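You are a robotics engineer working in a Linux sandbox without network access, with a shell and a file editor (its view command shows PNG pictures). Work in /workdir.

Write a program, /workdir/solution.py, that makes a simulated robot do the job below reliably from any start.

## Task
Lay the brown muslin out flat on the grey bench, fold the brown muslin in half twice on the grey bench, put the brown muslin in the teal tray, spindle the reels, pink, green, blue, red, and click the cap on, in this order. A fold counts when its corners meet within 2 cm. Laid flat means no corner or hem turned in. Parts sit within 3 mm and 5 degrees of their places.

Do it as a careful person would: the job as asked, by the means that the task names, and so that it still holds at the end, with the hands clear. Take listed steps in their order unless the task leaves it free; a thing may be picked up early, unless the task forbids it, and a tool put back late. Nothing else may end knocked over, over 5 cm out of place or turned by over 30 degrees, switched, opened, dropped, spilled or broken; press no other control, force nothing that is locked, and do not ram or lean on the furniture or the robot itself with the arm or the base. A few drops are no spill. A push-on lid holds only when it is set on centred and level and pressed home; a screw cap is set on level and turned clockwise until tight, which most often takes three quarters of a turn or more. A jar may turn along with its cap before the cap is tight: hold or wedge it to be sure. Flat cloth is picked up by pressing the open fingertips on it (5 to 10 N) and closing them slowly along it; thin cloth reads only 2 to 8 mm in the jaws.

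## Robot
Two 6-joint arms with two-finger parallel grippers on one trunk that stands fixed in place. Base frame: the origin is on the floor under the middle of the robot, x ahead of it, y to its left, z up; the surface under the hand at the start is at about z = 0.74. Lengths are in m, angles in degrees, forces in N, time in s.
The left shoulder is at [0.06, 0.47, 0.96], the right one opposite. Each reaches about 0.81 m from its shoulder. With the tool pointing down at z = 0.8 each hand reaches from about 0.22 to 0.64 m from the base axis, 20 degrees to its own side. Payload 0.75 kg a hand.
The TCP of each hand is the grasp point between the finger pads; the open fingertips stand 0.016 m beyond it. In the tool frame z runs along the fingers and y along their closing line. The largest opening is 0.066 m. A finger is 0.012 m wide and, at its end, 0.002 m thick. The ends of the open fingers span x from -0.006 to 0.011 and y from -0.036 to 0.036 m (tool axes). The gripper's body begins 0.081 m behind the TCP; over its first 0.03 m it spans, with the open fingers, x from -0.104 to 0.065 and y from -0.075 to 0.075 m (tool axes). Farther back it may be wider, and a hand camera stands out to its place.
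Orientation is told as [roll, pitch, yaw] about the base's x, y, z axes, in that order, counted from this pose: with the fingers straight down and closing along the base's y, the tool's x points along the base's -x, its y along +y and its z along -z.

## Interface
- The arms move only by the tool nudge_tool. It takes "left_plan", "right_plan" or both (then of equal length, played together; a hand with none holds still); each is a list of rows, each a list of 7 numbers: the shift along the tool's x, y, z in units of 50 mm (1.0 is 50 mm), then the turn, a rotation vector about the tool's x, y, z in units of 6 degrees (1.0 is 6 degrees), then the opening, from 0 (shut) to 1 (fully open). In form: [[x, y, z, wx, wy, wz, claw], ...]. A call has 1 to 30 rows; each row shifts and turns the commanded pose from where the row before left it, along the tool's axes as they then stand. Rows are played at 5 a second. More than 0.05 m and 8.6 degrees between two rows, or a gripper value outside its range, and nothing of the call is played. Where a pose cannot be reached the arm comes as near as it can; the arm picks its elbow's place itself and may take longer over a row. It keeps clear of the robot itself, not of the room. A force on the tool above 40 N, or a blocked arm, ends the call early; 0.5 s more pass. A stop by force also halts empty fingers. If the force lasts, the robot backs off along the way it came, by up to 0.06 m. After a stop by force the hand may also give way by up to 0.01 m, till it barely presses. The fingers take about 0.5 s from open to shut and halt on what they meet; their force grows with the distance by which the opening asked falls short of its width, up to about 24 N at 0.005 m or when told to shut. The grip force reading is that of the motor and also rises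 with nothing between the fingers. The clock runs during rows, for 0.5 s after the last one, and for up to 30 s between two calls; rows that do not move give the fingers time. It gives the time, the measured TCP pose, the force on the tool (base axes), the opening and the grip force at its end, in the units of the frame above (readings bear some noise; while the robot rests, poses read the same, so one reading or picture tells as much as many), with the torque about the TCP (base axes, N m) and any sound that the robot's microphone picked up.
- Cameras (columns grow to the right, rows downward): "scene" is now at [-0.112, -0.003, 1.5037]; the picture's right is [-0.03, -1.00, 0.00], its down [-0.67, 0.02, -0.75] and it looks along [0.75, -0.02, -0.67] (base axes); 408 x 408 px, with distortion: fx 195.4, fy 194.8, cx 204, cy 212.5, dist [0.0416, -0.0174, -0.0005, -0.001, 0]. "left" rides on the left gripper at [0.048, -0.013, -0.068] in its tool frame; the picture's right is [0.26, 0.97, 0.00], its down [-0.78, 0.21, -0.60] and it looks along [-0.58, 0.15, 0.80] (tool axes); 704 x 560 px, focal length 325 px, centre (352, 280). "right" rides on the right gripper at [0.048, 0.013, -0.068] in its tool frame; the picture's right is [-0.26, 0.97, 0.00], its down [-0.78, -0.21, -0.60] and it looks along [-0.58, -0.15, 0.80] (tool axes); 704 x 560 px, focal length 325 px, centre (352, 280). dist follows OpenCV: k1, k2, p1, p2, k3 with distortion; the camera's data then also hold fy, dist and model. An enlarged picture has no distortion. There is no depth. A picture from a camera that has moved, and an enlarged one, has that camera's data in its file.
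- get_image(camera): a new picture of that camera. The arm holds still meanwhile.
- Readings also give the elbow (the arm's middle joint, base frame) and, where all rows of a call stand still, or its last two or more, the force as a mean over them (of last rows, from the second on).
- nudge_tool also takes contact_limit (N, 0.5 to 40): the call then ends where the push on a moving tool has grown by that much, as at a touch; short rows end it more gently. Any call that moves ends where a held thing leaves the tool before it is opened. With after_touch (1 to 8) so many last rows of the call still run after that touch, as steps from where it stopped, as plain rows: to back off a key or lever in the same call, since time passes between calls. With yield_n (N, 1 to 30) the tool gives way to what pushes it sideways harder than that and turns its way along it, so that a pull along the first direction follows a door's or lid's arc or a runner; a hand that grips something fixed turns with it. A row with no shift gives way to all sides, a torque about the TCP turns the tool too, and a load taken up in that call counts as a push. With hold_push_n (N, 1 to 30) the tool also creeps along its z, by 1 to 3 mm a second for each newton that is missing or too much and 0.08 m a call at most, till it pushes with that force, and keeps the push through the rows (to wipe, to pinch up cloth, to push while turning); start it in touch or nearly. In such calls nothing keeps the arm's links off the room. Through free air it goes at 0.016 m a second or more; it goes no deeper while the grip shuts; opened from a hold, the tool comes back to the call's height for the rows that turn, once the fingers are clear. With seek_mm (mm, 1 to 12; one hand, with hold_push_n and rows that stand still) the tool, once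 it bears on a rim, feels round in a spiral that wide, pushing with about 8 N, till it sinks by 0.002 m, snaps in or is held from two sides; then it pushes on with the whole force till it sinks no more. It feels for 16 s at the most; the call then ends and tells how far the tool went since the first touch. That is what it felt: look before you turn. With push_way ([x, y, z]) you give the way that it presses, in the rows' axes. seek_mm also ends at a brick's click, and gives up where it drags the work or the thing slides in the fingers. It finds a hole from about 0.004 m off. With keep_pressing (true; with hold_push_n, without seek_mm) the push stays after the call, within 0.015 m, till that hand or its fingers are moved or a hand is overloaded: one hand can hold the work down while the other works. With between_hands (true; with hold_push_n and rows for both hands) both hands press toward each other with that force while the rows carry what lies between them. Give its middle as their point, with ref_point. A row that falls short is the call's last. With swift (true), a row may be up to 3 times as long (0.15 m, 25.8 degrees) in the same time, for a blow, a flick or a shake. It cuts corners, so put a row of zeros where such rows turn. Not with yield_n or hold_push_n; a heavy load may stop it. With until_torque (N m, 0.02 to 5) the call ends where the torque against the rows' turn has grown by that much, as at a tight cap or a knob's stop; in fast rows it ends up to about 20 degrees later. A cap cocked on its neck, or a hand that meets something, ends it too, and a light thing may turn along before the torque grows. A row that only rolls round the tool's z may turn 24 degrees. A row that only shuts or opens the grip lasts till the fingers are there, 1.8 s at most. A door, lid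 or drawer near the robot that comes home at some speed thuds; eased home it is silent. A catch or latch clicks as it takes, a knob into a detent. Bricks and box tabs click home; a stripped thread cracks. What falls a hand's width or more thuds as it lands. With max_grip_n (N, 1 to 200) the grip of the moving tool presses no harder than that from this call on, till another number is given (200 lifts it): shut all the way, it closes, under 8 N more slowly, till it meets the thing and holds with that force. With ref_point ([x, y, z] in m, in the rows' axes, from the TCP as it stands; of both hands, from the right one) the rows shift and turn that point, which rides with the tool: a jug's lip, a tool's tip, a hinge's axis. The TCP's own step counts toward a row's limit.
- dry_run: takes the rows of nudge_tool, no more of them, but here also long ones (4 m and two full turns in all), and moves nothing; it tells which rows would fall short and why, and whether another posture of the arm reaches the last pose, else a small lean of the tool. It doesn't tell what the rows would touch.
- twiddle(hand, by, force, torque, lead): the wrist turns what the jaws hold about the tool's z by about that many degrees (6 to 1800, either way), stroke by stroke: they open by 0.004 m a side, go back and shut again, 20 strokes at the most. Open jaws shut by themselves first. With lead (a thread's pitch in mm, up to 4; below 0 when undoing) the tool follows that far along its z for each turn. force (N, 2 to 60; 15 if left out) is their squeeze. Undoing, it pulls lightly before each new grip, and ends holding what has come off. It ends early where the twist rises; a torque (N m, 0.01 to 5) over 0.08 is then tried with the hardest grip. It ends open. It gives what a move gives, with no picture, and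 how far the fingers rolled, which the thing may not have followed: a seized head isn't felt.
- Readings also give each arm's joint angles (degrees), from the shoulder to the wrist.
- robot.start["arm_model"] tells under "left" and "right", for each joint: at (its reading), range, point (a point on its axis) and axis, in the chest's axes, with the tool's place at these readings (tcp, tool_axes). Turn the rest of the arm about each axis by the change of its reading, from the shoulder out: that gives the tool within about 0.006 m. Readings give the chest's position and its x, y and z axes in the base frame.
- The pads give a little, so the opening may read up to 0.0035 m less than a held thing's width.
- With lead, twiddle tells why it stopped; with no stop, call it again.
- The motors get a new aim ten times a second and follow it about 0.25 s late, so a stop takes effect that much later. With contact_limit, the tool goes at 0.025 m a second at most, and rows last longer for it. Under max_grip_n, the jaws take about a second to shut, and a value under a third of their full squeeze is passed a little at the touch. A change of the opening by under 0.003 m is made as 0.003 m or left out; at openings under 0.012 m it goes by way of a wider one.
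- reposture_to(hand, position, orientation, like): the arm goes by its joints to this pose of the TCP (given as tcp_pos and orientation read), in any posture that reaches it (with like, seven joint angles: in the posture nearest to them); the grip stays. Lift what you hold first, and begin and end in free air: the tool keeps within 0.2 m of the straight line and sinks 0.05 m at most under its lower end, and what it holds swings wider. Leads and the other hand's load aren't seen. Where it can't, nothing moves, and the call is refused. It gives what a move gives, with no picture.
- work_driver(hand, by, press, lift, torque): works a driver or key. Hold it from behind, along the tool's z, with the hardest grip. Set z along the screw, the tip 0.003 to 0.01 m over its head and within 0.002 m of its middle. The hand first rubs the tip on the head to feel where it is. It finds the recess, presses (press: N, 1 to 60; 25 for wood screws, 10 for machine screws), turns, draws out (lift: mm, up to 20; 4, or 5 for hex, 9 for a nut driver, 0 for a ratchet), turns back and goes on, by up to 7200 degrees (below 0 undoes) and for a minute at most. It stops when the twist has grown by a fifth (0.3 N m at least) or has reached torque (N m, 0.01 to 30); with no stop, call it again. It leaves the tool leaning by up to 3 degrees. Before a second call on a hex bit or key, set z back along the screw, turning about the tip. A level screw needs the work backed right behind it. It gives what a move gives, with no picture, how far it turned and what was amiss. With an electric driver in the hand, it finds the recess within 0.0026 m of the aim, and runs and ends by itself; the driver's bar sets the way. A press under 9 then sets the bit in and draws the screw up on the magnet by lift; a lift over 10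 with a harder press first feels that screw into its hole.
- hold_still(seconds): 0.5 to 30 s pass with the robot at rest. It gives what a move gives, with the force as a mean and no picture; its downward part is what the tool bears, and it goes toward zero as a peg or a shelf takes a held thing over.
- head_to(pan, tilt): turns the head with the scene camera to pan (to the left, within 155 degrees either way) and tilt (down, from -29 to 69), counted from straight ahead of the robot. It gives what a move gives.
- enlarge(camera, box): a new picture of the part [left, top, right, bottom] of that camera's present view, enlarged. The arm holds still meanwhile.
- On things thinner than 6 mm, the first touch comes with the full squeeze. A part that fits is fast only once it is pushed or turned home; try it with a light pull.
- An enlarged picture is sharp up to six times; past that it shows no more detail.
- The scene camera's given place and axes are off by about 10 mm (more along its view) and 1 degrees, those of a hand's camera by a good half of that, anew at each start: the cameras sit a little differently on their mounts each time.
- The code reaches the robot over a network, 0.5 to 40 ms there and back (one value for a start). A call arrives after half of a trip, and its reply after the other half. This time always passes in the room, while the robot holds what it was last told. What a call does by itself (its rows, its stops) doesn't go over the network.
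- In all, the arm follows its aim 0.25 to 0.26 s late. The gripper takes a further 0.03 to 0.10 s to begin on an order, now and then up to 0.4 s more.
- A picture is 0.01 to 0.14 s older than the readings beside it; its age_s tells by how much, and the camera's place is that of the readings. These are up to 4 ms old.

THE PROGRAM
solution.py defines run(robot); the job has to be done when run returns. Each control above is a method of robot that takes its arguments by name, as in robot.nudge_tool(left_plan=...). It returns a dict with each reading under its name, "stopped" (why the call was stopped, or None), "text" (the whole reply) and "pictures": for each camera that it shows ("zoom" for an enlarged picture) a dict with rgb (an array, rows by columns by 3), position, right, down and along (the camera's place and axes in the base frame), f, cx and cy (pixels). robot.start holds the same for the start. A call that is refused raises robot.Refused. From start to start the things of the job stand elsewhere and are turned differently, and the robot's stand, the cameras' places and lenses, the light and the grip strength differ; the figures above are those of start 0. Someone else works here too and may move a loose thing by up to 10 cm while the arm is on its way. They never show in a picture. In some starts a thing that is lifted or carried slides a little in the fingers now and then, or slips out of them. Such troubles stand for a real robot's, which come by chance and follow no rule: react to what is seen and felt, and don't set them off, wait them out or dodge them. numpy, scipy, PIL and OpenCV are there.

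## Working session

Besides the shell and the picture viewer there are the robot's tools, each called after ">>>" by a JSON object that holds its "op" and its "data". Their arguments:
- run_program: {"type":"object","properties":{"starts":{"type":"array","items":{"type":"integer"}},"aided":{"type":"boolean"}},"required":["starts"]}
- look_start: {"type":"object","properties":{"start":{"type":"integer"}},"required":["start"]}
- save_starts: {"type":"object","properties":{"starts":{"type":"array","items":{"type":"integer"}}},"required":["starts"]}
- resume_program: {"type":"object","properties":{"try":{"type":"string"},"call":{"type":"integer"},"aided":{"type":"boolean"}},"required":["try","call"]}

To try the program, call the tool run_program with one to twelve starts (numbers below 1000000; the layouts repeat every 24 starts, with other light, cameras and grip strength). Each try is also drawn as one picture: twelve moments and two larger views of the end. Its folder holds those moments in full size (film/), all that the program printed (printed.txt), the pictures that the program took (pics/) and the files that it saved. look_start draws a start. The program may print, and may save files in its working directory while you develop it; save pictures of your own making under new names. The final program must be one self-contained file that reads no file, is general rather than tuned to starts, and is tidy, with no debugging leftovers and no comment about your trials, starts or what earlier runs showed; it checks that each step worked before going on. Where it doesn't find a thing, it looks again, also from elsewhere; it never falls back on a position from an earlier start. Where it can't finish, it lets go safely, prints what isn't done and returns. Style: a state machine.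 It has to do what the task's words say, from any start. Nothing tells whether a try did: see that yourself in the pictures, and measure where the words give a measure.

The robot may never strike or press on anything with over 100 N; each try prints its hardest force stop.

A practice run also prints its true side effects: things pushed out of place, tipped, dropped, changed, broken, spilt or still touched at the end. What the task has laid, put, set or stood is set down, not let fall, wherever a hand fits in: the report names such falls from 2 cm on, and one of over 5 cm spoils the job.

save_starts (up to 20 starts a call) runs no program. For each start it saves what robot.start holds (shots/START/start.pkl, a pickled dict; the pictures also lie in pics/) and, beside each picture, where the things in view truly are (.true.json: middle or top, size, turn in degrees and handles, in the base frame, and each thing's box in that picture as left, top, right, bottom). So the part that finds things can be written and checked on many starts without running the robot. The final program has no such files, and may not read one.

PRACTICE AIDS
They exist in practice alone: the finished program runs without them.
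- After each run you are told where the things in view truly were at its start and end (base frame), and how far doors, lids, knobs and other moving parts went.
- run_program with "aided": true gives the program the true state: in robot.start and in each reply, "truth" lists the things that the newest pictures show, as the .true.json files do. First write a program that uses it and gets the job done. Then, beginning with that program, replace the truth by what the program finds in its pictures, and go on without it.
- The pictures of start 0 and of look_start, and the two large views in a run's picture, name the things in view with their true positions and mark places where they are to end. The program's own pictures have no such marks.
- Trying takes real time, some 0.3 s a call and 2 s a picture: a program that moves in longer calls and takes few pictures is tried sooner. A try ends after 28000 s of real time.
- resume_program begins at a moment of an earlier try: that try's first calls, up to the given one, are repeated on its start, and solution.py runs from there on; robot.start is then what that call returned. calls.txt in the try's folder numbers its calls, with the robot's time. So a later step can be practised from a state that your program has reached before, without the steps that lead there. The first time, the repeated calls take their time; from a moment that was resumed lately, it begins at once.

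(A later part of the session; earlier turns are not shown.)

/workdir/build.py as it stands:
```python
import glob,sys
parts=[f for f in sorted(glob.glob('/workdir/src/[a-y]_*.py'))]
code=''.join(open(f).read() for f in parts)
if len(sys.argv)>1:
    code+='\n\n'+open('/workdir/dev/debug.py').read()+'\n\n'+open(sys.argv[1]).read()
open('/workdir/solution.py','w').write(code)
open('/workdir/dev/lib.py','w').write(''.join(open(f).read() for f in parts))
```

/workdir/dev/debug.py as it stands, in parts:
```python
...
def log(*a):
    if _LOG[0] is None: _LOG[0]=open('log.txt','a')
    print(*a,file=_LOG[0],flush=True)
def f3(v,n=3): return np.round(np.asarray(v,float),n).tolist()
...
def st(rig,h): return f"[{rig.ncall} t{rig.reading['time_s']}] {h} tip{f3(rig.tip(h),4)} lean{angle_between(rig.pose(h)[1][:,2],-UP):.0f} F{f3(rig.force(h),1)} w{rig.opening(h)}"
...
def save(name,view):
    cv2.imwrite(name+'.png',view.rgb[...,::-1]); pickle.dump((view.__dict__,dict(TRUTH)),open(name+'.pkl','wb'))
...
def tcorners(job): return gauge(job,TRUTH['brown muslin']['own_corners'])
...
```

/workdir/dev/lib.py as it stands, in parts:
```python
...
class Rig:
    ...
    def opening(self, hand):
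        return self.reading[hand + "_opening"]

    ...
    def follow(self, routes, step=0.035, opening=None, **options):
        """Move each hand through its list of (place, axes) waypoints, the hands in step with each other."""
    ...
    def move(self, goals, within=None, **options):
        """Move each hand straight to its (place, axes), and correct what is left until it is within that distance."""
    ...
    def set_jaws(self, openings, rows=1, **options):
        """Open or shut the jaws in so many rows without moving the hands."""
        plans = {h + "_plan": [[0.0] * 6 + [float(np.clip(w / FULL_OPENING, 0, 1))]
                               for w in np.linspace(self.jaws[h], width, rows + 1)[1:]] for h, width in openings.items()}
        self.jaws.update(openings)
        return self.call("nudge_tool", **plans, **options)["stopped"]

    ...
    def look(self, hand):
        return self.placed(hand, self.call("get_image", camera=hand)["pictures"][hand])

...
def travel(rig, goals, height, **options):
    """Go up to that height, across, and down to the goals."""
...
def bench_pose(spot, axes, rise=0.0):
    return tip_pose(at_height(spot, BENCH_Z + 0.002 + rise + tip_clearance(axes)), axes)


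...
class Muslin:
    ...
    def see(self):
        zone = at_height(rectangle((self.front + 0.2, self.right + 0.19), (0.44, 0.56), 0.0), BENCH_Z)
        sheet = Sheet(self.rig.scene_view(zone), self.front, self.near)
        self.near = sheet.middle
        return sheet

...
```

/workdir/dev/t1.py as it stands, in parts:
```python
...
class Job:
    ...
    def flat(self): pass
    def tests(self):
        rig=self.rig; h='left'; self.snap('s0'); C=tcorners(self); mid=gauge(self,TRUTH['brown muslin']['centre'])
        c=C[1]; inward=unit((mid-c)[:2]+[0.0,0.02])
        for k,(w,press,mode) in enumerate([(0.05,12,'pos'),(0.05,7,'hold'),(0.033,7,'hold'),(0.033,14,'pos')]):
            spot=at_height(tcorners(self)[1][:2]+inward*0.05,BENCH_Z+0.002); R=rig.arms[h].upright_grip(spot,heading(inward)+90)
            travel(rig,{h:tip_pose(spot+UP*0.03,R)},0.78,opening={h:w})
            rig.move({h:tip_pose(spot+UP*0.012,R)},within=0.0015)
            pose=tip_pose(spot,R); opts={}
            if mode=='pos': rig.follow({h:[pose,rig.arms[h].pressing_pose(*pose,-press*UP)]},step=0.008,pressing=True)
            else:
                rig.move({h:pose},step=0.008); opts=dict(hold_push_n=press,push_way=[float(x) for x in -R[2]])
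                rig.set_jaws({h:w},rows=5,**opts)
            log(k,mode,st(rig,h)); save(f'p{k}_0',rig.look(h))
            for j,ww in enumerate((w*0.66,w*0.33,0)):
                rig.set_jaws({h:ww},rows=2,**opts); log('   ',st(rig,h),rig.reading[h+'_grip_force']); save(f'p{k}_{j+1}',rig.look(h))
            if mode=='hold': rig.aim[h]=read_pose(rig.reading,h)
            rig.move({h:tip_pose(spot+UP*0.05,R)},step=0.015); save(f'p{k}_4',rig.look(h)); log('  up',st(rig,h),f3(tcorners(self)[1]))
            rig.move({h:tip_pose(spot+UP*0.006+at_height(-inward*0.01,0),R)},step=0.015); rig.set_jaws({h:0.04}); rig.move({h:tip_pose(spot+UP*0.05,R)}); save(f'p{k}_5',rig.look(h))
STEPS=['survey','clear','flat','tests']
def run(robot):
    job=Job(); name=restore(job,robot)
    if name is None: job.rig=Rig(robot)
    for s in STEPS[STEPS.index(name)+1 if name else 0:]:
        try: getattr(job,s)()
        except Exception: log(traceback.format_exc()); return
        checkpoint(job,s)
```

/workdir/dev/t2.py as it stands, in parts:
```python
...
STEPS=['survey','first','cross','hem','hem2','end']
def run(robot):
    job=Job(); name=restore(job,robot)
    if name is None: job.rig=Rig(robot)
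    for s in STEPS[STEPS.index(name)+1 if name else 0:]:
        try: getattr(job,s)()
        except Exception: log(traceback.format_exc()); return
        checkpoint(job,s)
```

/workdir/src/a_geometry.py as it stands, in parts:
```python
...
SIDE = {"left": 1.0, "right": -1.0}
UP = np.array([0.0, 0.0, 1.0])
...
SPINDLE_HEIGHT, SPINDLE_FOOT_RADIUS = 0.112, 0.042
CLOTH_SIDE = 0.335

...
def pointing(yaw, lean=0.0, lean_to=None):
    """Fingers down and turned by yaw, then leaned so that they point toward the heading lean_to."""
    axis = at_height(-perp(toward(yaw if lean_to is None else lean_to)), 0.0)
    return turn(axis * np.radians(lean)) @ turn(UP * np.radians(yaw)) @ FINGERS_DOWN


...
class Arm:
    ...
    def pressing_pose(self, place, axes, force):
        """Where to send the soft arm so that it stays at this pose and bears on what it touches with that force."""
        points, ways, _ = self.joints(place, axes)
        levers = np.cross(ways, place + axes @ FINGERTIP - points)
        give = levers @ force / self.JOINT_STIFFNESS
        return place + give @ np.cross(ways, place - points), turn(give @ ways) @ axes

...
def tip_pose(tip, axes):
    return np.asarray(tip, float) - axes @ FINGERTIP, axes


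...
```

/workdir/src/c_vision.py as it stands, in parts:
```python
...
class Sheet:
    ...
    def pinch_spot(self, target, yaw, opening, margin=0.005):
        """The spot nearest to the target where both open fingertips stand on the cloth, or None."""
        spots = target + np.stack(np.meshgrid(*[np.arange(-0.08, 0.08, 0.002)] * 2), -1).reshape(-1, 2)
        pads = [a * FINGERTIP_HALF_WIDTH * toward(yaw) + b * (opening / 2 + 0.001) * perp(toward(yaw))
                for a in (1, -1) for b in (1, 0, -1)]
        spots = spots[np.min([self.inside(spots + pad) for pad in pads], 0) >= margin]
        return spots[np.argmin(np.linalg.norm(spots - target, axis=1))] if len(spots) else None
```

View /workdir/view/a.png

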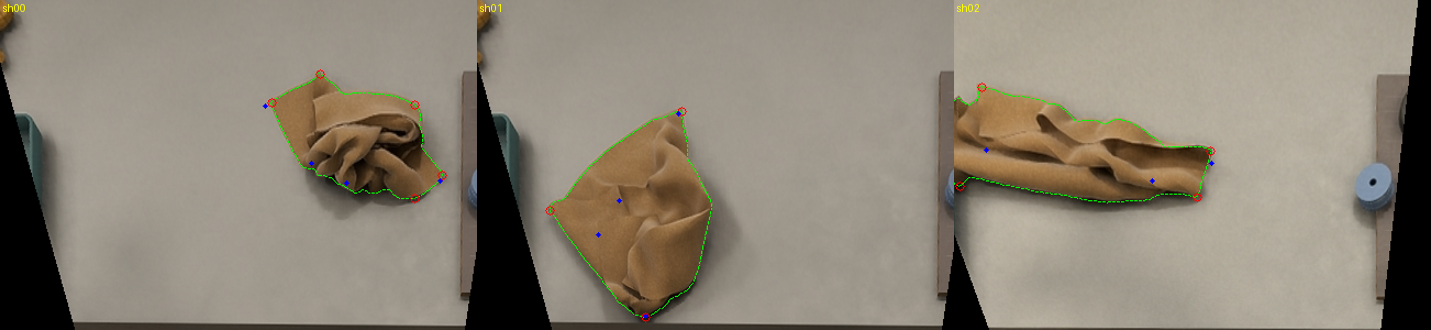

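>>> {"op": "run_program", "data": {"starts": [0,1,4,9,14,17], "aided": true}}

```text
start 0: the program ran to its end; ended at 248 s after 160 calls; force stops 0; side effects: ck tray was pushed out of place; picture: runs/014_start0/film.png
truly, at the start (base frame, m): brown muslin middle [0.532, -0.039, 0.761], its own corners [[0.489, -0.046, 0.741], [0.537, -0.135, 0.744], [0.537, 0.036, 0.764], [0.536, 0.086, 0.741]], 18% lying open; grey bench top [0.68, 0.035, 0.74], turned -90.0 degrees; tray top [0.504, 0.28, 0.745], turned -84.0 degrees; pink lace reel middle [0.429, -0.33, 0.76], turned 25.0 degrees; green lace reel middle [0.359, -0.155, 0.756], turned -7.0 degrees; blue lace reel middle [0.46, -0.222, 0.76], turned -90.0 degrees; red lace reel middle [0.305, -0.319, 0.756], turned -143.0 degrees; wooden end cap middle [0.639, -0.286, 0.748], turned 97.0 degrees; small project board middle [0.47, -0.27, 0.744], turned -90.0 degrees; teal tray middle [0.504, 0.28, 0.755], turned -84.0 degrees; reel spindle middle [0.56, -0.245, 0.805], turned -90.0 degrees
truly, at the end (base frame, m): brown muslin middle [0.501, 0.057, 0.743], its own corners [[0.334, -0.108, 0.744], [0.64, -0.092, 0.741], [0.663, 0.242, 0.741], [0.396, 0.204, 0.741]], 85% lying open; grey bench top [0.68, 0.035, 0.74], turned -90.0 degrees; tray top [0.409, 0.576, 0.745], turned -89.0 degrees; pink lace reel middle [0.429, -0.33, 0.76], turned 25.0 degrees; green lace reel middle [0.359, -0.155, 0.756], turned -7.0 degrees; blue lace reel middle [0.46, -0.222, 0.76], turned -90.0 degrees; red lace reel middle [0.305, -0.319, 0.756], turned -143.0 degrees; teal tray middle [0.409, 0.576, 0.755], turned -89.0 degrees; small project board middle [0.47, -0.27, 0.744], turned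 -90.0 degrees; reel spindle middle [0.56, -0.245, 0.805], turned -90.0 degrees; yellow t-shirt middle [0.643, 0.549, 0.772], its own corners (two of the hem, then the upper outer ends) [[0.564, 0.545, 0.741], [0.636, 0.553, 0.741], [0.692, 0.451, 0.741], [0.588, 0.626, 0.741]], the middle of its top edge [0.727, 0.527, 0.745], 20% lying open

start 1: the program ran to its end; ended at 90 s after 57 calls; force stops 0; side effects: none; picture: runs/014_start1/film.png
truly, at the start (base frame, m): brown muslin middle [0.48, 0.016, 0.76], its own corners [[0.443, -0.01, 0.741], [0.496, -0.1, 0.745], [0.476, 0.095, 0.772], [0.447, 0.132, 0.742]], 20% lying open; grey bench top [0.68, 0.035, 0.74], turned -90.0 degrees; tray top [0.506, 0.293, 0.745], turned -91.0 degrees; pink lace reel middle [0.473, -0.341, 0.76], turned 76.0 degrees; green lace reel middle [0.354, -0.195, 0.76], turned -47.0 degrees; blue lace reel middle [0.304, -0.316, 0.756], turned -174.0 degrees; red lace reel middle [0.383, -0.383, 0.756], turned 93.0 degrees; wooden end cap middle [0.519, -0.163, 0.751], turned 178.0 degrees; small project board middle [0.47, -0.27, 0.744], turned -90.0 degrees; reel spindle middle [0.56, -0.245, 0.805], turned -90.0 degrees; teal tray middle [0.506, 0.293, 0.755], turned -91.0 degrees
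truly, at the end (base frame, m): brown muslin middle [0.48, 0.016, 0.759], its own corners [[0.442, -0.01, 0.741], [0.486, -0.112, 0.746], [0.478, 0.096, 0.77], [0.447, 0.132, 0.742]], 21% lying open; grey bench top [0.68, 0.035, 0.74], turned -90.0 degrees; tray top [0.506, 0.293, 0.745], turned -91.0 degrees; pink lace reel middle [0.473, -0.341, 0.76], turned 76.0 degrees; green lace reel middle [0.354, -0.195, 0.76], turned -47.0 degrees; blue lace reel middle [0.304, -0.316, 0.756], turned -174.0 degrees; red lace reel middle [0.383, -0.383, 0.756], turned 93.0 degrees; wooden end cap middle [0.519, -0.163, 0.751], turned 178.0 degrees; reel spindle middle [0.56, -0.245, 0.805], turned -90.0 degrees; small project board middle [0.47, -0.27, 0.744], turned -90.0 degrees; teal tray middle [0.506, 0.293, 0.755], turned -91.0 degrees; yellow t-shirt middle [0.643, 0.549, 0.772], its own corners (two of the hem, then the upper outer ends) [[0.564, 0.545, 0.741], [0.636, 0.553, 0.741], [0.692, 0.451, 0.741], [0.588, 0.626, 0.741]], the middle of its top edge [0.727, 0.527, 0.745], 20% lying open

start 4: the program ran to its end; ended at 88 s after 54 calls; force stops 0; side effects: none; picture: runs/014_start4/film.png
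truly, at the start (base frame, m): brown muslin middle [0.516, -0.039, 0.762], its own corners [[0.48, -0.024, 0.741], [0.483, -0.151, 0.745], [0.507, 0.025, 0.781], [0.584, 0.088, 0.741]], 19% lying open; grey bench top [0.68, 0.035, 0.74], turned -90.0 degrees; tray top [0.472, 0.279, 0.745], turned -68.0 degrees; pink lace reel middle [0.507, -0.347, 0.76], turned 81.0 degrees; green lace reel middle [0.311, -0.229, 0.758], turned -123.0 degrees; blue lace reel middle [0.453, -0.206, 0.76], turned -100.0 degrees; red lace reel middle [0.422, -0.308, 0.76], turned -35.0 degrees; wooden end cap middle [0.588, -0.315, 0.757], turned -99.0 degrees; small project board middle [0.47, -0.27, 0.744], turned -90.0 degrees; reel spindle middle [0.56, -0.245, 0.805], turned -90.0 degrees; teal tray middle [0.472, 0.279, 0.755], turned -68.0 degrees
truly, at the end (base frame, m): brown muslin middle [0.515, -0.039, 0.76], its own corners [[0.48, -0.024, 0.741], [0.459, -0.155, 0.745], [0.505, 0.024, 0.781], [0.584, 0.088, 0.741]], 20% lying open; grey bench top [0.68, 0.035, 0.74], turned -90.0 degrees; tray top [0.472, 0.279, 0.745], turned -68.0 degrees; pink lace reel middle [0.507, -0.347, 0.76], turned 81.0 degrees; green lace reel middle [0.311, -0.229, 0.758], turned -123.0 degrees; blue lace reel middle [0.453, -0.206, 0.76], turned -100.0 degrees; red lace reel middle [0.422, -0.308, 0.76], turned -35.0 degrees; wooden end cap middle [0.588, -0.315, 0.757], turned -99.0 degrees; reel spindle middle [0.56, -0.245, 0.805], turned -90.0 degrees; small project board middle [0.47, -0.27, 0.744], turned -90.0 degrees; teal tray middle [0.472, 0.279, 0.755], turned -68.0 degrees; yellow t-shirt middle [0.643, 0.549, 0.772], its own corners (two of the hem, then the upper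 outer ends) [[0.564, 0.545, 0.741], [0.636, 0.553, 0.741], [0.692, 0.451, 0.741], [0.588, 0.626, 0.741]], the middle of its top edge [0.727, 0.527, 0.745], 20% lying open

start 9: the program ran to its end; ended at 116 s after 72 calls; force stops 0; side effects: ck tray was pushed out of place; ck muslin is still touched; picture: runs/014_start9/film.png
truly, at the start (base frame, m): brown muslin middle [0.5, 0.081, 0.765], its own corners [[0.458, 0.077, 0.741], [0.532, -0.008, 0.751], [0.49, 0.119, 0.781], [0.506, 0.221, 0.746]], 18% lying open; grey bench top [0.63, 0.085, 0.74], turned -90.0 degrees; tray top [0.446, 0.307, 0.745], turned -97.0 degrees; pink lace reel middle [0.39, -0.307, 0.76], turned -142.0 degrees; green lace reel middle [0.288, -0.169, 0.76], turned 26.0 degrees; blue lace reel middle [0.41, -0.12, 0.759], turned 139.0 degrees; red lace reel middle [0.294, -0.285, 0.76], turned -67.0 degrees; wooden end cap middle [0.352, -0.226, 0.757], turned 175.0 degrees; small project board middle [0.42, -0.22, 0.744], turned -90.0 degrees; reel spindle middle [0.51, -0.195, 0.805], turned -90.0 degrees; teal tray middle [0.446, 0.307, 0.755], turned -97.0 degrees
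truly, at the end (base frame, m): brown muslin middle [0.388, 0.097, 1.114], its own corners [[0.32, 0.05, 0.986], [0.374, 0.043, 1.11], [0.394, 0.105, 1.096], [0.45, 0.101, 0.942]], 12% lying open; grey bench top [0.63, 0.085, 0.74], turned -90.0 degrees; tray top [0.363, 0.617, 0.745], turned -90.0 degrees; pink lace reel middle [0.39, -0.307, 0.76], turned -142.0 degrees; green lace reel middle [0.288, -0.169, 0.76], turned 26.0 degrees; blue lace reel middle [0.41, -0.12, 0.759], turned 139.0 degrees; red lace reel middle [0.294, -0.285, 0.76], turned -67.0 degrees; wooden end cap middle [0.352, -0.226, 0.757], turned 175.0 degrees; teal tray middle [0.363, 0.617, 0.755], turned -90.0 degrees; yellow t-shirt middle [0.593, 0.599, 0.772], its own corners (two of the hem, then the upper outer ends) [[0.514, 0.595, 0.741], [0.586, 0.603, 0.741], [0.642, 0.501, 0.741], [0.538, 0.676, 0.741]], the middle of its top edge [0.677, 0.577, 0.745], 20% lying open

start 14: the program ran to its end; ended at 223 s after 136 calls; force stops 0; side effects: ck tray was pushed out of place; picture: runs/014_start14/film.png
truly, at the start (base frame, m): brown muslin middle [0.536, 0.073, 0.763], its own corners [[0.502, 0.062, 0.741], [0.557, -0.037, 0.756], [0.5, 0.121, 0.789], [0.489, 0.205, 0.746]], 18% lying open; grey bench top [0.68, 0.035, 0.74], turned -90.0 degrees; tray top [0.434, 0.324, 0.745], turned -90.0 degrees; pink lace reel middle [0.422, -0.282, 0.76], turned -176.0 degrees; green lace reel middle [0.311, -0.159, 0.756], turned -144.0 degrees; blue lace reel middle [0.392, -0.385, 0.756], turned -86.0 degrees; red lace reel middle [0.314, -0.298, 0.758], turned -81.0 degrees; wooden end cap middle [0.47, -0.183, 0.757], turned -60.0 degrees; small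 project board middle [0.47, -0.27, 0.744], turned -90.0 degrees; reel spindle middle [0.56, -0.245, 0.805], turned -90.0 degrees; teal tray middle [0.434, 0.324, 0.755], turned -90.0 degrees
truly, at the end (base frame, m): brown muslin middle [0.468, 0.082, 0.741], its own corners [[0.3, -0.093, 0.741], [0.649, -0.093, 0.741], [0.636, 0.264, 0.741], [0.291, 0.253, 0.752]], 96% lying open; grey bench top [0.68, 0.035, 0.74], turned -90.0 degrees; tray top [0.418, 0.573, 0.745], turned -89.0 degrees; pink lace reel middle [0.422, -0.282, 0.76], turned -176.0 degrees; green lace reel middle [0.311, -0.159, 0.756], turned -144.0 degrees; blue lace reel middle [0.392, -0.385, 0.756], turned -86.0 degrees; red lace reel middle [0.314, -0.298, 0.758], turned -81.0 degrees; wooden end cap middle [0.47, -0.183, 0.757], turned -60.0 degrees; teal tray middle [0.418, 0.573, 0.755], turned -89.0 degrees; small project board middle [0.47, -0.27, 0.744], turned -90.0 degrees; reel spindle middle [0.56, -0.245, 0.805], turned -90.0 degrees; yellow t-shirt middle [0.643, 0.549, 0.772], its own corners (two of the hem, then the upper outer ends) [[0.564, 0.545, 0.741], [0.636, 0.553, 0.741], [0.692, 0.451, 0.741], [0.588, 0.626, 0.741]], the middle of its top edge [0.727, 0.527, 0.745], 20% lying open

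start 17: the program ran to its end; ended at 5 s after 5 calls; force stops 0; side effects: none; picture: runs/014_start17/film.png
truly, at the start (base frame, m): brown muslin middle [0.483, 0.081, 0.763], its own corners [[0.438, 0.056, 0.741], [0.481, -0.051, 0.742], [0.446, 0.114, 0.768], [0.502, 0.198, 0.746]], 22% lying open; grey bench top [0.68, 0.035, 0.74], turned -90.0 degrees; tray top [0.481, 0.286, 0.745], turned -82.0 degrees; pink lace reel middle [0.483, -0.343, 0.76], turned 43.0 degrees; green lace reel middle [0.391, -0.169, 0.758], turned 172.0 degrees; blue lace reel middle [0.315, -0.155, 0.756], turned 89.0 degrees; red lace reel middle [0.476, -0.255, 0.76], turned -13.0 degrees; wooden end cap middle [0.372, -0.3, 0.757], turned 140.0 degrees; small project board middle [0.47, -0.27, 0.744], turned -90.0 degrees; reel spindle middle [0.56, -0.245, 0.805], turned -90.0 degrees; teal tray middle [0.481, 0.286, 0.755], turned -82.0 degrees
truly, at the end (base frame, m): brown muslin middle [0.483, 0.081, 0.763], its own corners [[0.438, 0.056, 0.741], [0.481, -0.051, 0.742], [0.446, 0.114, 0.768], [0.502, 0.198, 0.746]], 22% lying open; grey bench top [0.68, 0.035, 0.74], turned -90.0 degrees; tray top [0.481, 0.286, 0.745], turned -82.0 degrees; pink lace reel middle [0.483, -0.343, 0.76], turned 43.0 degrees; green lace reel middle [0.391, -0.169, 0.758], turned 172.0 degrees; blue lace reel middle [0.315, -0.155, 0.756], turned 89.0 degrees; red lace reel middle [0.476, -0.255, 0.76], turned -13.0 degrees; wooden end cap middle [0.372, -0.3, 0.757], turned 140.0 degrees; small project board middle [0.47, -0.27, 0.744], turned -90.0 degrees; reel spindle middle [0.56, -0.245, 0.805], turned -90.0 degrees; teal tray middle [0.481, 0.286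, 0.755], turned -82.0 degrees; yellow t-shirt middle [0.643, 0.549, 0.772], its own corners (two of the hem, then the upper outer ends) [[0.564, 0.545, 0.741], [0.636, 0.553, 0.741], [0.692, 0.451, 0.741], [0.588, 0.626, 0.741]], the middle of its top edge [0.727, 0.527, 0.745], 20% lying open
  return _methods._mean(a, axis=axis, dtype=dtype,
  ret = ret.dtype.type(ret / rcount)
```

```bash
cd /workdir; for s in 0 14 1 4 9 17; do echo "-- $s"; grep -v "^{\|tray\|^  File\|^    *[~^a-z].*(\|checkpoint\|spindle" runs/014_start$s/log.txt | cut -c1-170; done; ./m 7 260 $(ls runs/014_start0/[skab][0-9]*.png | awk '{n=$0; sub(/.*\/./,"",n); print n,$0}' | sort | cut -d' ' -f2) $(ls runs/014_start14/[skab][0-9]*.png | awk '{n=$0; sub(/.*\/./,"",n); print n,$0}' | sort | cut -d' ' -f2)
```

```text
-- 0
s046 corners [[0.488, -0.049, 0.741], [0.535, -0.139, 0.744], [0.537, 0.032, 0.764], [0.536, 0.082, 0.741]] open 0.18 top 0.809 area 0.21
  pressed [0.4802, -0.0984] [51 t79.4] right tip[0.4794, -0.0979, 0.7438] lean0 F[3.5, 3.0, 8.9] w0.032
  shut [53 t86.5] right tip[0.4762, -0.0976, 0.7441] lean0 F[1.0, 0.0, 8.0] w0.0086
  lifted [54 t88.3] right tip[0.4712, -0.1031, 0.7485] lean2 F[0.3, 0.2, -0.8] w0.0023
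  pressed [0.4088, 0.1598] [74 t126.9] left tip[0.4076, 0.1603, 0.7442] lean0 F[2.0, -1.4, 8.1] w0.032
   STOP 75 stopped in row 3 (left hand): the held thing left the tool; the commanded pose is now the measured one
  shut [76 t129.4] left tip[0.4082, 0.1605, 0.7443] lean0 F[-2.0, 1.0, 2.3] w0.002
  lifted [77 t130.7] left tip[0.4076, 0.1619, 0.7598] lean1 F[1.0, -0.8, -2.8] w0.002
   stretch 0.257 0.017 [3.8, -3.4, 1.7] [4.4, 7.9, 3.2]
   stretch 0.277 0.02 [2.9, -2.3, 2.4] [4.2, 8.0, 3.1]
   stretch 0.299 0.021 [3.7, -3.5, 2.0] [4.5, 7.1, 3.1]
   stretch 0.318 0.02 [3.7, -3.2, 1.5] [4.3, 6.9, 2.1]
   stretch 0.339 0.02 [3.3, -2.6, 2.2] [4.1, 6.8, 2.4]
   stretch 0.354 0.015 [3.3, -3.3, 1.3] [4.4, 7.2, 2.9]
   stretch 0.366 0.012 [2.3, -6.7, 1.7] [3.3, 8.7, 1.9]
   stretch 0.376 0.01 [3.2, -9.1, 1.5] [3.8, 11.5, 1.4]
   stretch 0.384 0.008 [1.5, -13.2, 0.3] [3.9, 15.3, 2.9]
   stretch 0.391 0.006 [1.5, -18.1, -0.2] [3.8, 20.2, 2.9]
s094 corners [[0.435, 0.015, 0.744], [0.522, -0.05, 0.741], [0.443, 0.186, 0.742], [0.475, 0.334, 0.742]] open 0.39 top 0.784 area 0.47
  hem [0.476, 0.332] [0.437, 0.019] 3.0 [2.9, 3.4]
  pressed [0.494, 0.3136] [99 t160.0] left tip[0.4922, 0.3147, 0.7447] lean1 F[2.1, 0.0, 8.6] w0.032
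  shut [101 t162.7] left tip[0.4918, 0.314, 0.7447] lean1 F[-1.8, 2.0, 9.8] w0.0016
  lifted [102 t164.0] left tip[0.4885, 0.3149, 0.7527] lean2 F[2.8, -1.6, -3.2] w0.0016
  pressed [0.4589, 0.0349] [111 t175.2] right tip[0.4594, 0.0349, 0.7451] lean18 F[-4.4, -6.2, 7.5] w0.032
  shut [113 t177.8] right tip[0.4599, 0.039, 0.7448] lean19 F[-1.2, -1.2, 8.8] w0.002
  lifted [114 t179.4] right tip[0.4581, 0.0346, 0.746] lean18 F[1.0, 1.9, -2.2] w0.002
   stretch 0.271 0.016 [7.1, -4.2, 4.7] [5.0, 5.6, 3.8]
   stretch 0.29 0.019 [6.8, -4.7, 3.9] [4.9, 6.7, 2.8]
   stretch 0.297 0.007 [5.6, -6.3, 3.6] [5.4, 8.0, 3.5]
s127 corners [[0.304, -0.109, 0.76], [0.58, -0.09, 0.741], [0.631, 0.235, 0.741], [0.281, 0.217, 0.741]] open 0.92 top 0.76 area 1.03
  hem [0.628, 0.233] [0.282, 0.216] 3.4 [3.7, None]
  hem [0.282, 0.216] [0.3, -0.106] 3.6 [3.3, 2.6]
  hem [0.3, -0.106] [0.601, -0.115] 4.6 [3.9, 4.7]
  hem [0.601, -0.115] [0.628, 0.233] 6.0 [3.7, 4.7]
  pressed [0.3104, 0.2004] [135 t210.8] left tip[0.3126, 0.1992, 0.7437] lean0 F[-1.4, 2.4, 9.0] w0.0316
  shut [137 t213.5] left tip[0.3126, 0.199, 0.7437] lean0 F[-0.1, 1.0, 6.0] w0.0016
  lifted [138 t214.9] left tip[0.309, 0.2019, 0.7559] lean1 F[-0.1, -1.4, -2.1] w0.0016
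  pressed [0.3182, -0.0903] [144 t222.7] right tip[0.3186, -0.0917, 0.743] lean0 F[-0.3, 2.1, 6.8] w0.032
  shut [146 t225.9] right tip[0.3181, -0.0915, 0.743] lean0 F[2.0, 2.5, 7.4] w0.002
  lifted [147 t227.3] right tip[0.3157, -0.0935, 0.7559] lean1 F[2.6, 3.1, -2.3] w0.002
   stretch 0.279 0.015 [7.1, -4.0, 3.6] [5.9, 6.3, 3.6]
   stretch 0.294 0.015 [7.3, -5.1, 4.6] [6.0, 6.7, 3.3]
   stretch 0.302 0.008 [6.3, -7.6, 3.5] [6.7, 8.4, 3.6]
   stretch 0.308 0.006 [5.5, -9.5, 3.8] [5.0, 11.3, 3.2]
   STOP 156 stopped in row 20 (left hand): the held thing left the tool; the commanded pose is now the measured one
TROUBLE the muslin slipped out of the fingers
s160 corners [[0.333, -0.11, 0.744], [0.639, -0.096, 0.741], [0.664, 0.237, 0.741], [0.397, 0.201, 0.741]] open 0.85 top 0.767 area 0.94
-- 14
s046 corners [[0.503, 0.063, 0.741], [0.558, -0.036, 0.756], [0.501, 0.122, 0.789], [0.49, 0.206, 0.746]] open 0.18 top 0.806 area 0.23
  pressed [0.5531, -0.0185] [51 t80.7] right tip[0.5527, -0.0195, 0.7454] lean30 F[2.8, 4.0, 9.5] w0.0318
  shut [53 t83.4] right tip[0.5497, -0.0197, 0.7452] lean29 F[-0.2, -0.7, 8.0] w0.0016
  lifted [54 t84.9] right tip[0.548, -0.0215, 0.7514] lean29 F[6.1, 4.6, -1.9] w0.0016
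  pressed [0.3803, 0.2526] [73 t120.4] left tip[0.3767, 0.2543, 0.7446] lean1 F[1.3, -0.2, 4.8] w0.0316
   STOP 74 stopped in row 3 (left hand): the held thing left the tool; the commanded pose is now the measured one
  shut [75 t123.0] left tip[0.3767, 0.2535, 0.7449] lean1 F[-0.3, 0.3, 2.9] w0.0018
  lifted [76 t124.3] left tip[0.3757, 0.254, 0.7613] lean1 F[0.6, 0.4, -2.9] w0.0018
   stretch 0.254 0.014 [3.7, -2.8, 1.3] [4.4, 5.9, 2.5]
   stretch 0.276 0.022 [3.8, -4.3, 0.7] [4.2, 6.5, 3.5]
   stretch 0.298 0.021 [3.2, -2.8, 1.8] [4.4, 5.7, 1.7]
   stretch 0.318 0.02 [4.2, -2.2, 1.8] [3.7, 6.4, 3.5]
   stretch 0.336 0.018 [3.3, -2.0, 1.7] [3.5, 5.7, 2.3]
   stretch 0.356 0.02 [2.9, -2.3, 1.3] [3.2, 5.3, 1.6]
   stretch 0.379 0.022 [4.2, -0.9, 1.7] [3.6, 4.4, 1.2]
   stretch 0.398 0.019 [3.7, -2.9, 1.7] [3.8, 4.7, 1.2]
   stretch 0.416 0.018 [3.6, -2.7, 2.2] [3.2, 4.3, 1.2]
   stretch 0.432 0.016 [2.9, -4.0, 1.5] [3.1, 5.9, 2.0]
s093 corners [[0.323, 0.134, 0.742], [0.572, -0.088, 0.761], [0.37, 0.179, 0.746], [0.537, 0.387, 0.748]] open 0.51 top 0.773 area 0.6
  hem [0.54, 0.387] [0.325, 0.135] 2.1 [3.7, 5.0]
  hem [0.325, 0.135] [0.589, -0.081] 3.9 [3.6, 6.0]
  pressed [0.5444, 0.3569] [99 t155.5] left tip[0.5438, 0.357, 0.7442] lean0 F[1.5, -0.6, 9.2] w0.0319
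  shut [101 t167.4] left tip[0.542, 0.357, 0.7443] lean0 F[1.5, -0.2, 10.3] w0.0
  lifted [102 t168.7] left tip[0.5381, 0.3581, 0.754] lean2 F[3.5, -1.0, -2.2] w0.0
TROUBLE the fingers did not catch the muslin
s105 corners [[0.323, 0.134, 0.742], [0.572, -0.088, 0.761], [0.37, 0.179, 0.746], [0.531, 0.388, 0.746]] open 0.51 top 0.769 area 0.6
  hem [0.533, 0.387] [0.325, 0.135] 2.8 [3.5, 5.1]
  hem [0.325, 0.135] [0.589, -0.081] 3.9 [3.6, 6.0]
  pressed [0.5414, 0.3572] [110 t182.4] left tip[0.5412, 0.3578, 0.7443] lean0 F[2.6, -0.7, 8.1] w0.0321
  shut [112 t185.1] left tip[0.5393, 0.3578, 0.7445] lean0 F[0.7, 0.0, 8.5] w0.0019
  lifted [113 t186.4] left tip[0.5339, 0.3583, 0.7522] lean2 F[0.9, -0.6, -2.8] w0.0019
  pressed [0.3491, 0.1288] [120 t196.2] right tip[0.3498, 0.1284, 0.7465] lean24 F[-0.1, -2.3, 6.6] w0.0317
  shut [122 t199.6] right tip[0.3503, 0.1304, 0.7467] lean24 F[-0.4, -0.9, 10.5] w0.0016
  lifted [123 t201.1] right tip[0.3488, 0.1263, 0.7479] lean23 F[3.2, 6.3, -2.5] w0.0016
   stretch 0.287 0.015 [6.8, -3.8, 4.3] [5.3, 5.6, 4.3]
   stretch 0.303 0.016 [6.3, -5.4, 4.4] [6.1, 7.1, 3.7]
   stretch 0.307 0.004 [5.6, -8.1, 3.6] [5.7, 8.3, 3.6]
s136 corners [[0.302, -0.092, 0.741], [0.651, -0.092, 0.741], [0.637, 0.265, 0.741], [0.292, 0.254, 0.752]] open 0.96 top 0.752 area 1.08
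-- 1
s046 corners [[0.44, -0.01, 0.741], [0.493, -0.1, 0.745], [0.474, 0.095, 0.772], [0.445, 0.132, 0.742]] open 0.2 top 0.805 area 0.22
  pressed [0.4838, -0.075] [54 t82.3] right tip[0.4845, -0.0735, 0.7434] lean0 F[2.1, 2.9, 9.0] w0.0322
  shut [56 t89.1] right tip[0.4838, -0.0737, 0.7436] lean0 F[-2.5, -2.4, 5.8] w0.0
  lifted [57 t90.4] right tip[0.4798, -0.0776, 0.7464] lean2 F[0.7, 0.7, -2.5] w0.0
Traceback (most recent call last):
<run_path>.Trouble: the fingers did not catch the muslin

-- 4
s046 corners [[0.487, -0.029, 0.741], [0.489, -0.156, 0.745], [0.514, 0.019, 0.781], [0.592, 0.082, 0.741]] open 0.19 top 0.806 area 0.22
  pressed [0.4901, -0.1285] [51 t79.5] right tip[0.4903, -0.128, 0.7424] lean0 F[2.7, 1.8, 9.3] w0.032
  shut [53 t86.8] right tip[0.4887, -0.1302, 0.7424] lean0 F[-0.9, 0.0, 8.4] w0.0
  lifted [54 t88.2] right tip[0.4844, -0.1351, 0.7483] lean2 F[1.0, 1.6, -1.6] w0.0
Traceback (most recent call last):
<run_path>.Trouble: the fingers did not catch the muslin

-- 9
s046 corners [[0.46, 0.074, 0.741], [0.533, -0.011, 0.751], [0.492, 0.116, 0.781], [0.508, 0.218, 0.746]] open 0.18 top 0.815 area 0.23
  pressed [0.4794, 0.0086] [55 t84.5] right tip[0.4798, 0.0099, 0.7467] lean15 F[-2.6, -2.6, 6.7] w0.0319
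  shut [57 t87.5] right tip[0.4805, 0.0131, 0.7463] lean16 F[-0.5, -0.2, 8.1] w0.0018
  lifted [58 t88.8] right tip[0.4791, 0.0113, 0.7521] lean16 F[6.0, 6.1, -1.3] w0.0018
Traceback (most recent call last):
<run_path>.Trouble: the right hand cannot reach [0.3  0.26 1.2 ]

-- 17
Traceback (most recent call last):
Refused: NaN is not a number from 0 to 408
```

View /workdir/view/a.png

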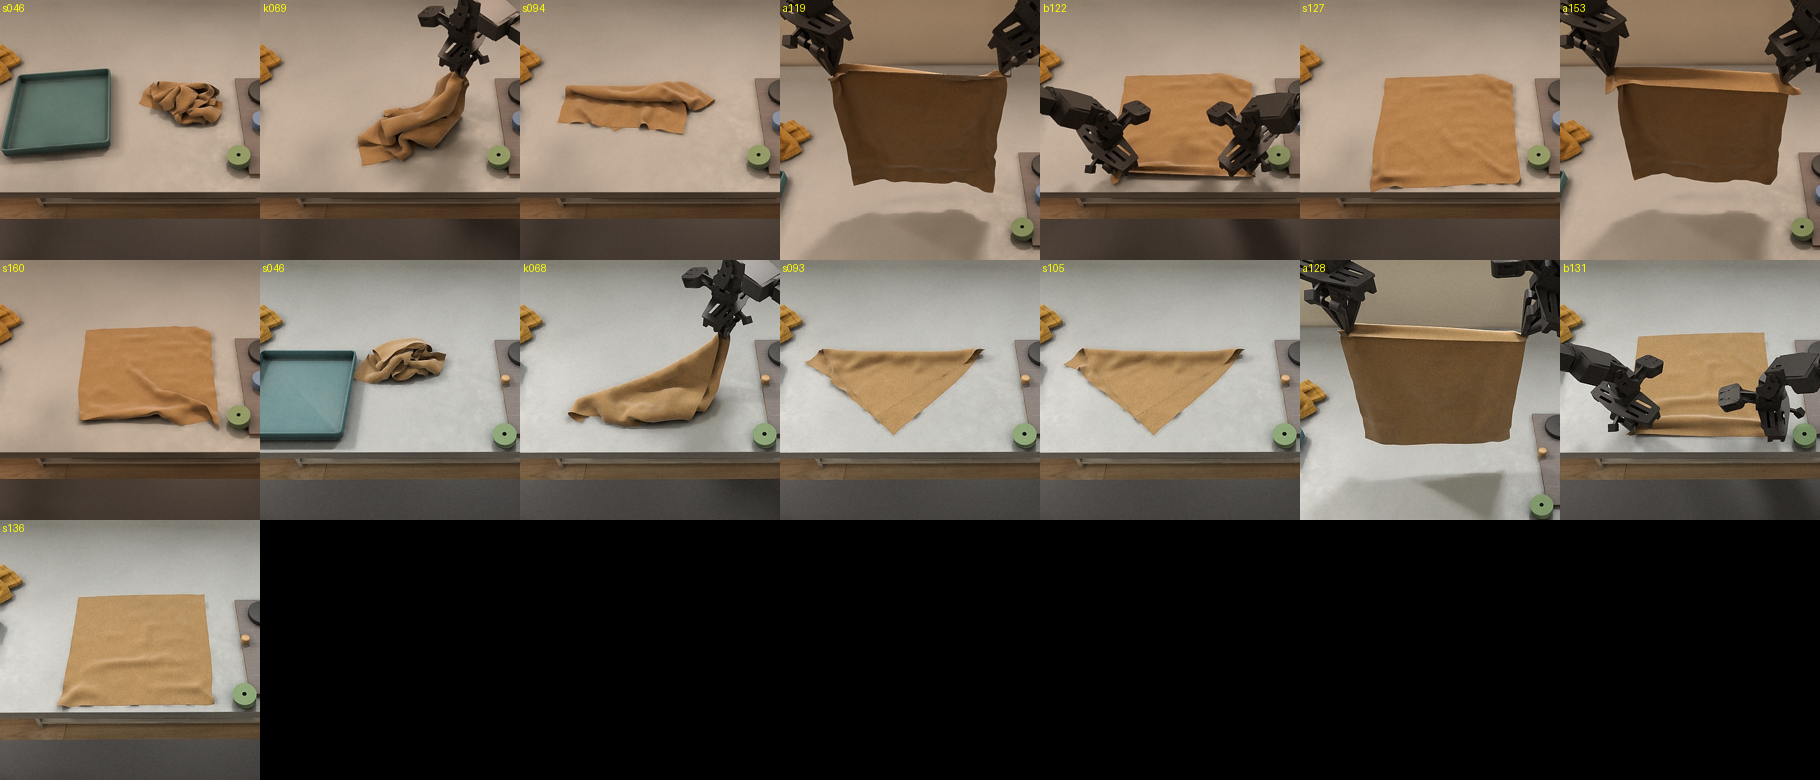

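```bash
cd /workdir; sed -i 's/^CLOTH_SIDE = 0.335/CLOTH_SIDE = 0.35/' src/a_geometry.py; cat runs/014_start14/ck.txt | cut -c1-20; python - <<'E'
s=open('/workdir/dev/t2.py').read()
a=s.index('STEPS=['); b=s.index('def run(')
s=s[:a]+'''    def tests(self):
        rig=self.rig
        V=[(0.032,45,0.005,7),(0.022,45,0.005,7),(0.022,0,0.005,7),(0.015,0,0.005,7),(0.032,-45,0.005,7),(0.032,0,0.005,4),(0.022,-45,0.005,4),(0.03,-45,None,7),(0.03,0,None,7)]
        for k,(w,yaw,margin,F) in enumerate(V):
            sh=self.m.see(); save(f'v{k}',sh.view); C=tcorners(self); P={}
            for h,c in (('right',C[0]),('left',C[3])):
                y=-SIDE[h]*yaw; R=pointing(y)
                if margin: spot=sh.pinch_spot(c[:2],y,w,margin)
                else: spot=c[:2]+([0.008,-SIDE[h]*0.008] if yaw else [0.012,-SIDE[h]*0.008])
                P[h]=(spot,R)
            travel(rig,{h:bench_pose(*P[h],0.03) for h in P},0.8,opening={h:w for h in P})
            rig.move({h:bench_pose(*P[h],0.015) for h in P},within=0.002)
            rig.follow({h:[bench_pose(*P[h]),rig.arms[h].pressing_pose(*bench_pose(*P[h]),-0.7*F*UP)] for h in P},step=0.008,pressing=True)
            rig.set_jaws({h:w for h in P},rows=3,hold_push_n=F); t=rig.reading['time_s']
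            for h in P: save(f'p{k}_{h}0',rig.look(h))
            log(k,V[k],*[st(rig,h) for h in P])
            rig.set_jaws({h:0.0 for h in P},rows=2,hold_push_n=F); rig.set_jaws({h:0.0 for h in P})
            rig.follow({h:[bench_pose(*P[h]),bench_pose(*P[h],0.03)] for h in P},step=0.012)
            for h in P: save(f'p{k}_{h}1',rig.look(h))
            log('   ->',[rig.opening(h) for h in P],round(rig.reading['time_s']-t,1),f3(tcorners(self)[[0,3]]-C[[0,3]]))
            rig.follow({h:[bench_pose(*P[h]),rig.arms[h].pressing_pose(*bench_pose(*P[h]),-2*UP)] for h in P},step=0.01,pressing=True)
            rig.set_jaws({h:w+0.004 for h in P},rows=2)
            rig.follow({h:[bench_pose(*P[h]),bench_pose(*P[h],0.03)] for h in P},step=0.012)
            for h in P: save(f'p{k}_{h}2',rig.look(h))
            log('   released',f3(tcorners(self)[[0,3]]-C[[0,3]]))
            rig.move({h:tip_pose([0.3,P[h][0][1]+SIDE[h]*0.13,0.88],pointing(-SIDE[h]*30)) for h in P})
STEPS=['survey','first','cross','hem','hem2','end','tests']
'''+s[b:]
open('/workdir/dev/t3.py','w').write(s)
E
python build.py dev/t3.py; ./m 4 330 runs/014_start{1,4}/h0*.png runs/014_start14/h{096,107}.png runs/014_start17/pics/*zoom*.png
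```

```text
45 survey 66.5 0.306
65 first 106.0 0.311
92 cross 146.6 0.312
104 hem 174.6 0.3099
135 hem2 222.7 0.310
136 end 222.7 0.3103
Traceback (most recent call last):
  File "/workdir/dev/mont.py", line 5, in <module>
    ims=[Image.open(f).convert('RGB') for f in fs]
         ~~~~~~~~~~^^^
    fp = builtins.open(filename, "rb")
FileNotFoundError: [Errno 2] No such file or directory: 'runs/014_start14/h096.png'
```

>>> {"op": "resume_program", "data": {"try": "014_start14", "call": 136, "aided": true}}

```text
start 14: the program ran to its end; ended at 419 s after 178 calls; force stops 0; side effects: ck tray was pushed out of place; picture: runs/015_start14/film.png
truly, at the start (base frame, m): brown muslin middle [0.536, 0.073, 0.763], its own corners [[0.502, 0.062, 0.741], [0.557, -0.037, 0.756], [0.5, 0.121, 0.789], [0.489, 0.205, 0.746]], 18% lying open; grey bench top [0.68, 0.035, 0.74], turned -90.0 degrees; tray top [0.434, 0.324, 0.745], turned -90.0 degrees; pink lace reel middle [0.422, -0.282, 0.76], turned -176.0 degrees; green lace reel middle [0.311, -0.159, 0.756], turned -144.0 degrees; blue lace reel middle [0.392, -0.385, 0.756], turned -86.0 degrees; red lace reel middle [0.314, -0.298, 0.758], turned -81.0 degrees; wooden end cap middle [0.47, -0.183, 0.757], turned -60.0 degrees; small project board middle [0.47, -0.27, 0.744], turned -90.0 degrees; reel spindle middle [0.56, -0.245, 0.805], turned -90.0 degrees; teal tray middle [0.434, 0.324, 0.755], turned -90.0 degrees
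truly, at the end (base frame, m): brown muslin middle [0.351, 0.082, 0.719], its own corners [[0.284, -0.065, 0.606], [0.469, -0.121, 0.741], [0.526, 0.231, 0.741], [0.281, 0.261, 0.652]], 65% lying open; grey bench top [0.68, 0.035, 0.74], turned -90.0 degrees; pink lace reel middle [0.422, -0.282, 0.76], turned -176.0 degrees; green lace reel middle [0.311, -0.159, 0.756], turned -144.0 degrees; blue lace reel middle [0.392, -0.385, 0.756], turned -86.0 degrees; red lace reel middle [0.314, -0.298, 0.758], turned -81.0 degrees; wooden end cap middle [0.47, -0.183, 0.757], turned -60.0 degrees; small project board middle [0.47, -0.27, 0.744], turned -90.0 degrees; teal tray middle [0.418, 0.573, 0.755], turned -89.0 degrees; reel spindle middle [0.56, -0.245, 0.805], turned -90.0 degrees; yellow t-shirt middle [0.643, 0.549, 0.772], its own corners (two of the hem, then the upper outer ends) [[0.564, 0.545, 0.741], [0.636, 0.553, 0.741], [0.692, 0.451, 0.741], [0.588, 0.626, 0.741]], the middle of its top edge [0.727, 0.527, 0.745], 20% lying open
```

```bash
cd /workdir; cut -c1-200 runs/015_*/log.txt; python - <<'E'
import cv2,glob,numpy as np
rows=[]
for k in range(9):
    r=[cv2.imread(f) for h in ('right','left') for j in range(3) for f in glob.glob(f'/workdir/runs/015_start14/p{k}_{h}{j}.png')]
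    if len(r)==6: rows.append(np.hstack([cv2.resize(i[40:400,130:610],(240,180),interpolation=cv2.INTER_AREA) for i in r]))
cv2.imwrite('/workdir/view/a.png',np.vstack(rows))
E
```

```text
restore /workdir/runs/014_start14/ck_0135_hem2.pkl 0.0002
s136 corners [[0.302, -0.092, 0.741], [0.651, -0.092, 0.741], [0.637, 0.265, 0.741], [0.292, 0.254, 0.752]] open 0.96 top 0.752 area 0.99
== checkpoint 136 end 222.7
0 (0.032, 45, 0.005, 7) [147 t232.6] right tip[0.3181, -0.0654, 0.7441] lean0 F[-0.9, -1.5, 7.7] w0.0315 [147 t232.6] left tip[0.3141, 0.23, 0.7436] lean0 F[0.0, 0.6, 11.6] w0.0319
   -> [0.002, 0.003] 8.6 [[-0.004, 0.001, 0.033], [-0.001, -0.01, 0.033]]
   released [[-0.017, 0.009, 0.007], [0.005, 0.009, 0.0]]
1 (0.022, 45, 0.005, 7) [165 t252.9] right tip[0.3065, -0.0604, 0.7441] lean0 F[0.9, 1.1, 7.0] w0.0221 [165 t252.9] left tip[0.3158, 0.2438, 0.7441] lean0 F[-0.1, 0.1, 2.4] w0.0223
   -> [0.0021, 0.0] 8.5 [[0.001, 0.0, 0.022], [-0.021, -0.006, -0.012]]
   released [[0.005, 0.003, 0.011], [-0.021, -0.006, -0.012]]
2 (0.022, 0, 0.005, 7) [183 t272.5] right tip[0.3006, -0.0582, 0.744] lean0 F[0.4, -0.5, 9.0] w0.0221 [183 t272.5] left tip[0.2766, 0.2399, 0.7438] lean0 F[0.2, -0.2, 4.8] w0.022
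   -> [0.0018, 0.0016] 8.5 [[-0.016, 0.011, 0.009], [0.004, -0.008, 0.021]]
   released [[-0.018, 0.003, -0.017], [0.0, -0.004, 0.0]]
3 (0.015, 0, 0.005, 7) [201 t292.8] right tip[0.267, -0.0644, 0.7298] lean0 F[-1.1, -0.2, 2.6] w0.0147 [201 t292.8] left tip[0.277, 0.2345, 0.7442] lean0 F[-0.1, -0.1, 3.0] w0.0145
   -> [0.0, 0.0] 8.2 [[0.008, -0.001, -0.022], [0.004, 0.005, 0.0]]
   released [[0.005, 0.005, -0.044], [0.003, 0.005, 0.0]]
4 (0.032, -45, 0.005, 7) [220 t315.0] right tip[0.2745, -0.0591, 0.7442] lean0 F[-1.5, -1.5, 5.5] w0.0321 [220 t315.0] left tip[0.2795, 0.2322, 0.7434] lean1 F[-1.0, 0.3, 9.9] w0.032
   STOP 223 stopped in row 5 (left hand): the held thing left the tool; the commanded pose is now the measured one
   -> [0.0, 0.0] 5.5 [[0.001, -0.001, -0.024], [0.001, -0.006, -0.011]]
   released [[-0.002, -0.001, -0.022], [0.001, -0.006, -0.014]]
5 (0.032, 0, 0.005, 4) [238 t333.6] right tip[0.269, -0.0622, 0.7345] lean0 F[-1.6, -2.1, 2.6] w0.032 [238 t333.6] left tip[0.2897, 0.2342, 0.7439] lean0 F[1.5, 0.0, 3.0] w0.032
   -> [0.0, 0.0021] 9.9 [[0.016, 0.011, -0.006], [-0.022, -0.011, 0.02]]
   released [[0.006, 0.019, -0.037], [-0.01, 0.011, -0.015]]
6 (0.022, -45, 0.005, 4) [260 t359.4] right tip[0.279, -0.0538, 0.7441] lean0 F[-0.5, 0.8, 5.3] w0.0221 [260 t359.4] left tip[0.2721, 0.2477, 0.7436] lean0 F[-1.4, 1.6, 9.8] w0.0217
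   -> [0.0, 0.0] 8.3 [[0.001, -0.01, -0.013], [0.01, -0.001, -0.022]]
   released [[0.002, -0.009, -0.012], [0.01, -0.001, -0.022]]
7 (0.03, -45, None, 7) [282 t385.1] right tip[0.2898, -0.0519, 0.7439] lean1 F[-0.7, -0.9, 6.5] w0.0297 [282 t385.1] left tip[0.2889, 0.2547, 0.7438] lean0 F[-1.8, 1.1, 11.4] w0.0297
   -> [0.0, 0.0018] 4.7 [[-0.005, 0.02, -0.016], [-0.008, -0.001, 0.031]]
   released [[-0.0, 0.015, -0.015], [-0.003, 0.008, -0.013]]
8 (0.03, 0, None, 7) [302 t404.5] right tip[0.293, -0.0392, 0.7439] lean0 F[-1.1, -1.7, 7.6] w0.0301 [302 t404.5] left tip[0.2872, 0.2624, 0.744] lean0 F[0.7, -2.3, 8.0] w0.0301
   -> [0.002, 0.0019] 8.5 [[-0.004, -0.01, 0.033], [-0.005, 0.004, 0.033]]
   released [[0.007, -0.015, -0.006], [0.002, -0.006, -0.025]]
== checkpoint 313 tests 419.3
```

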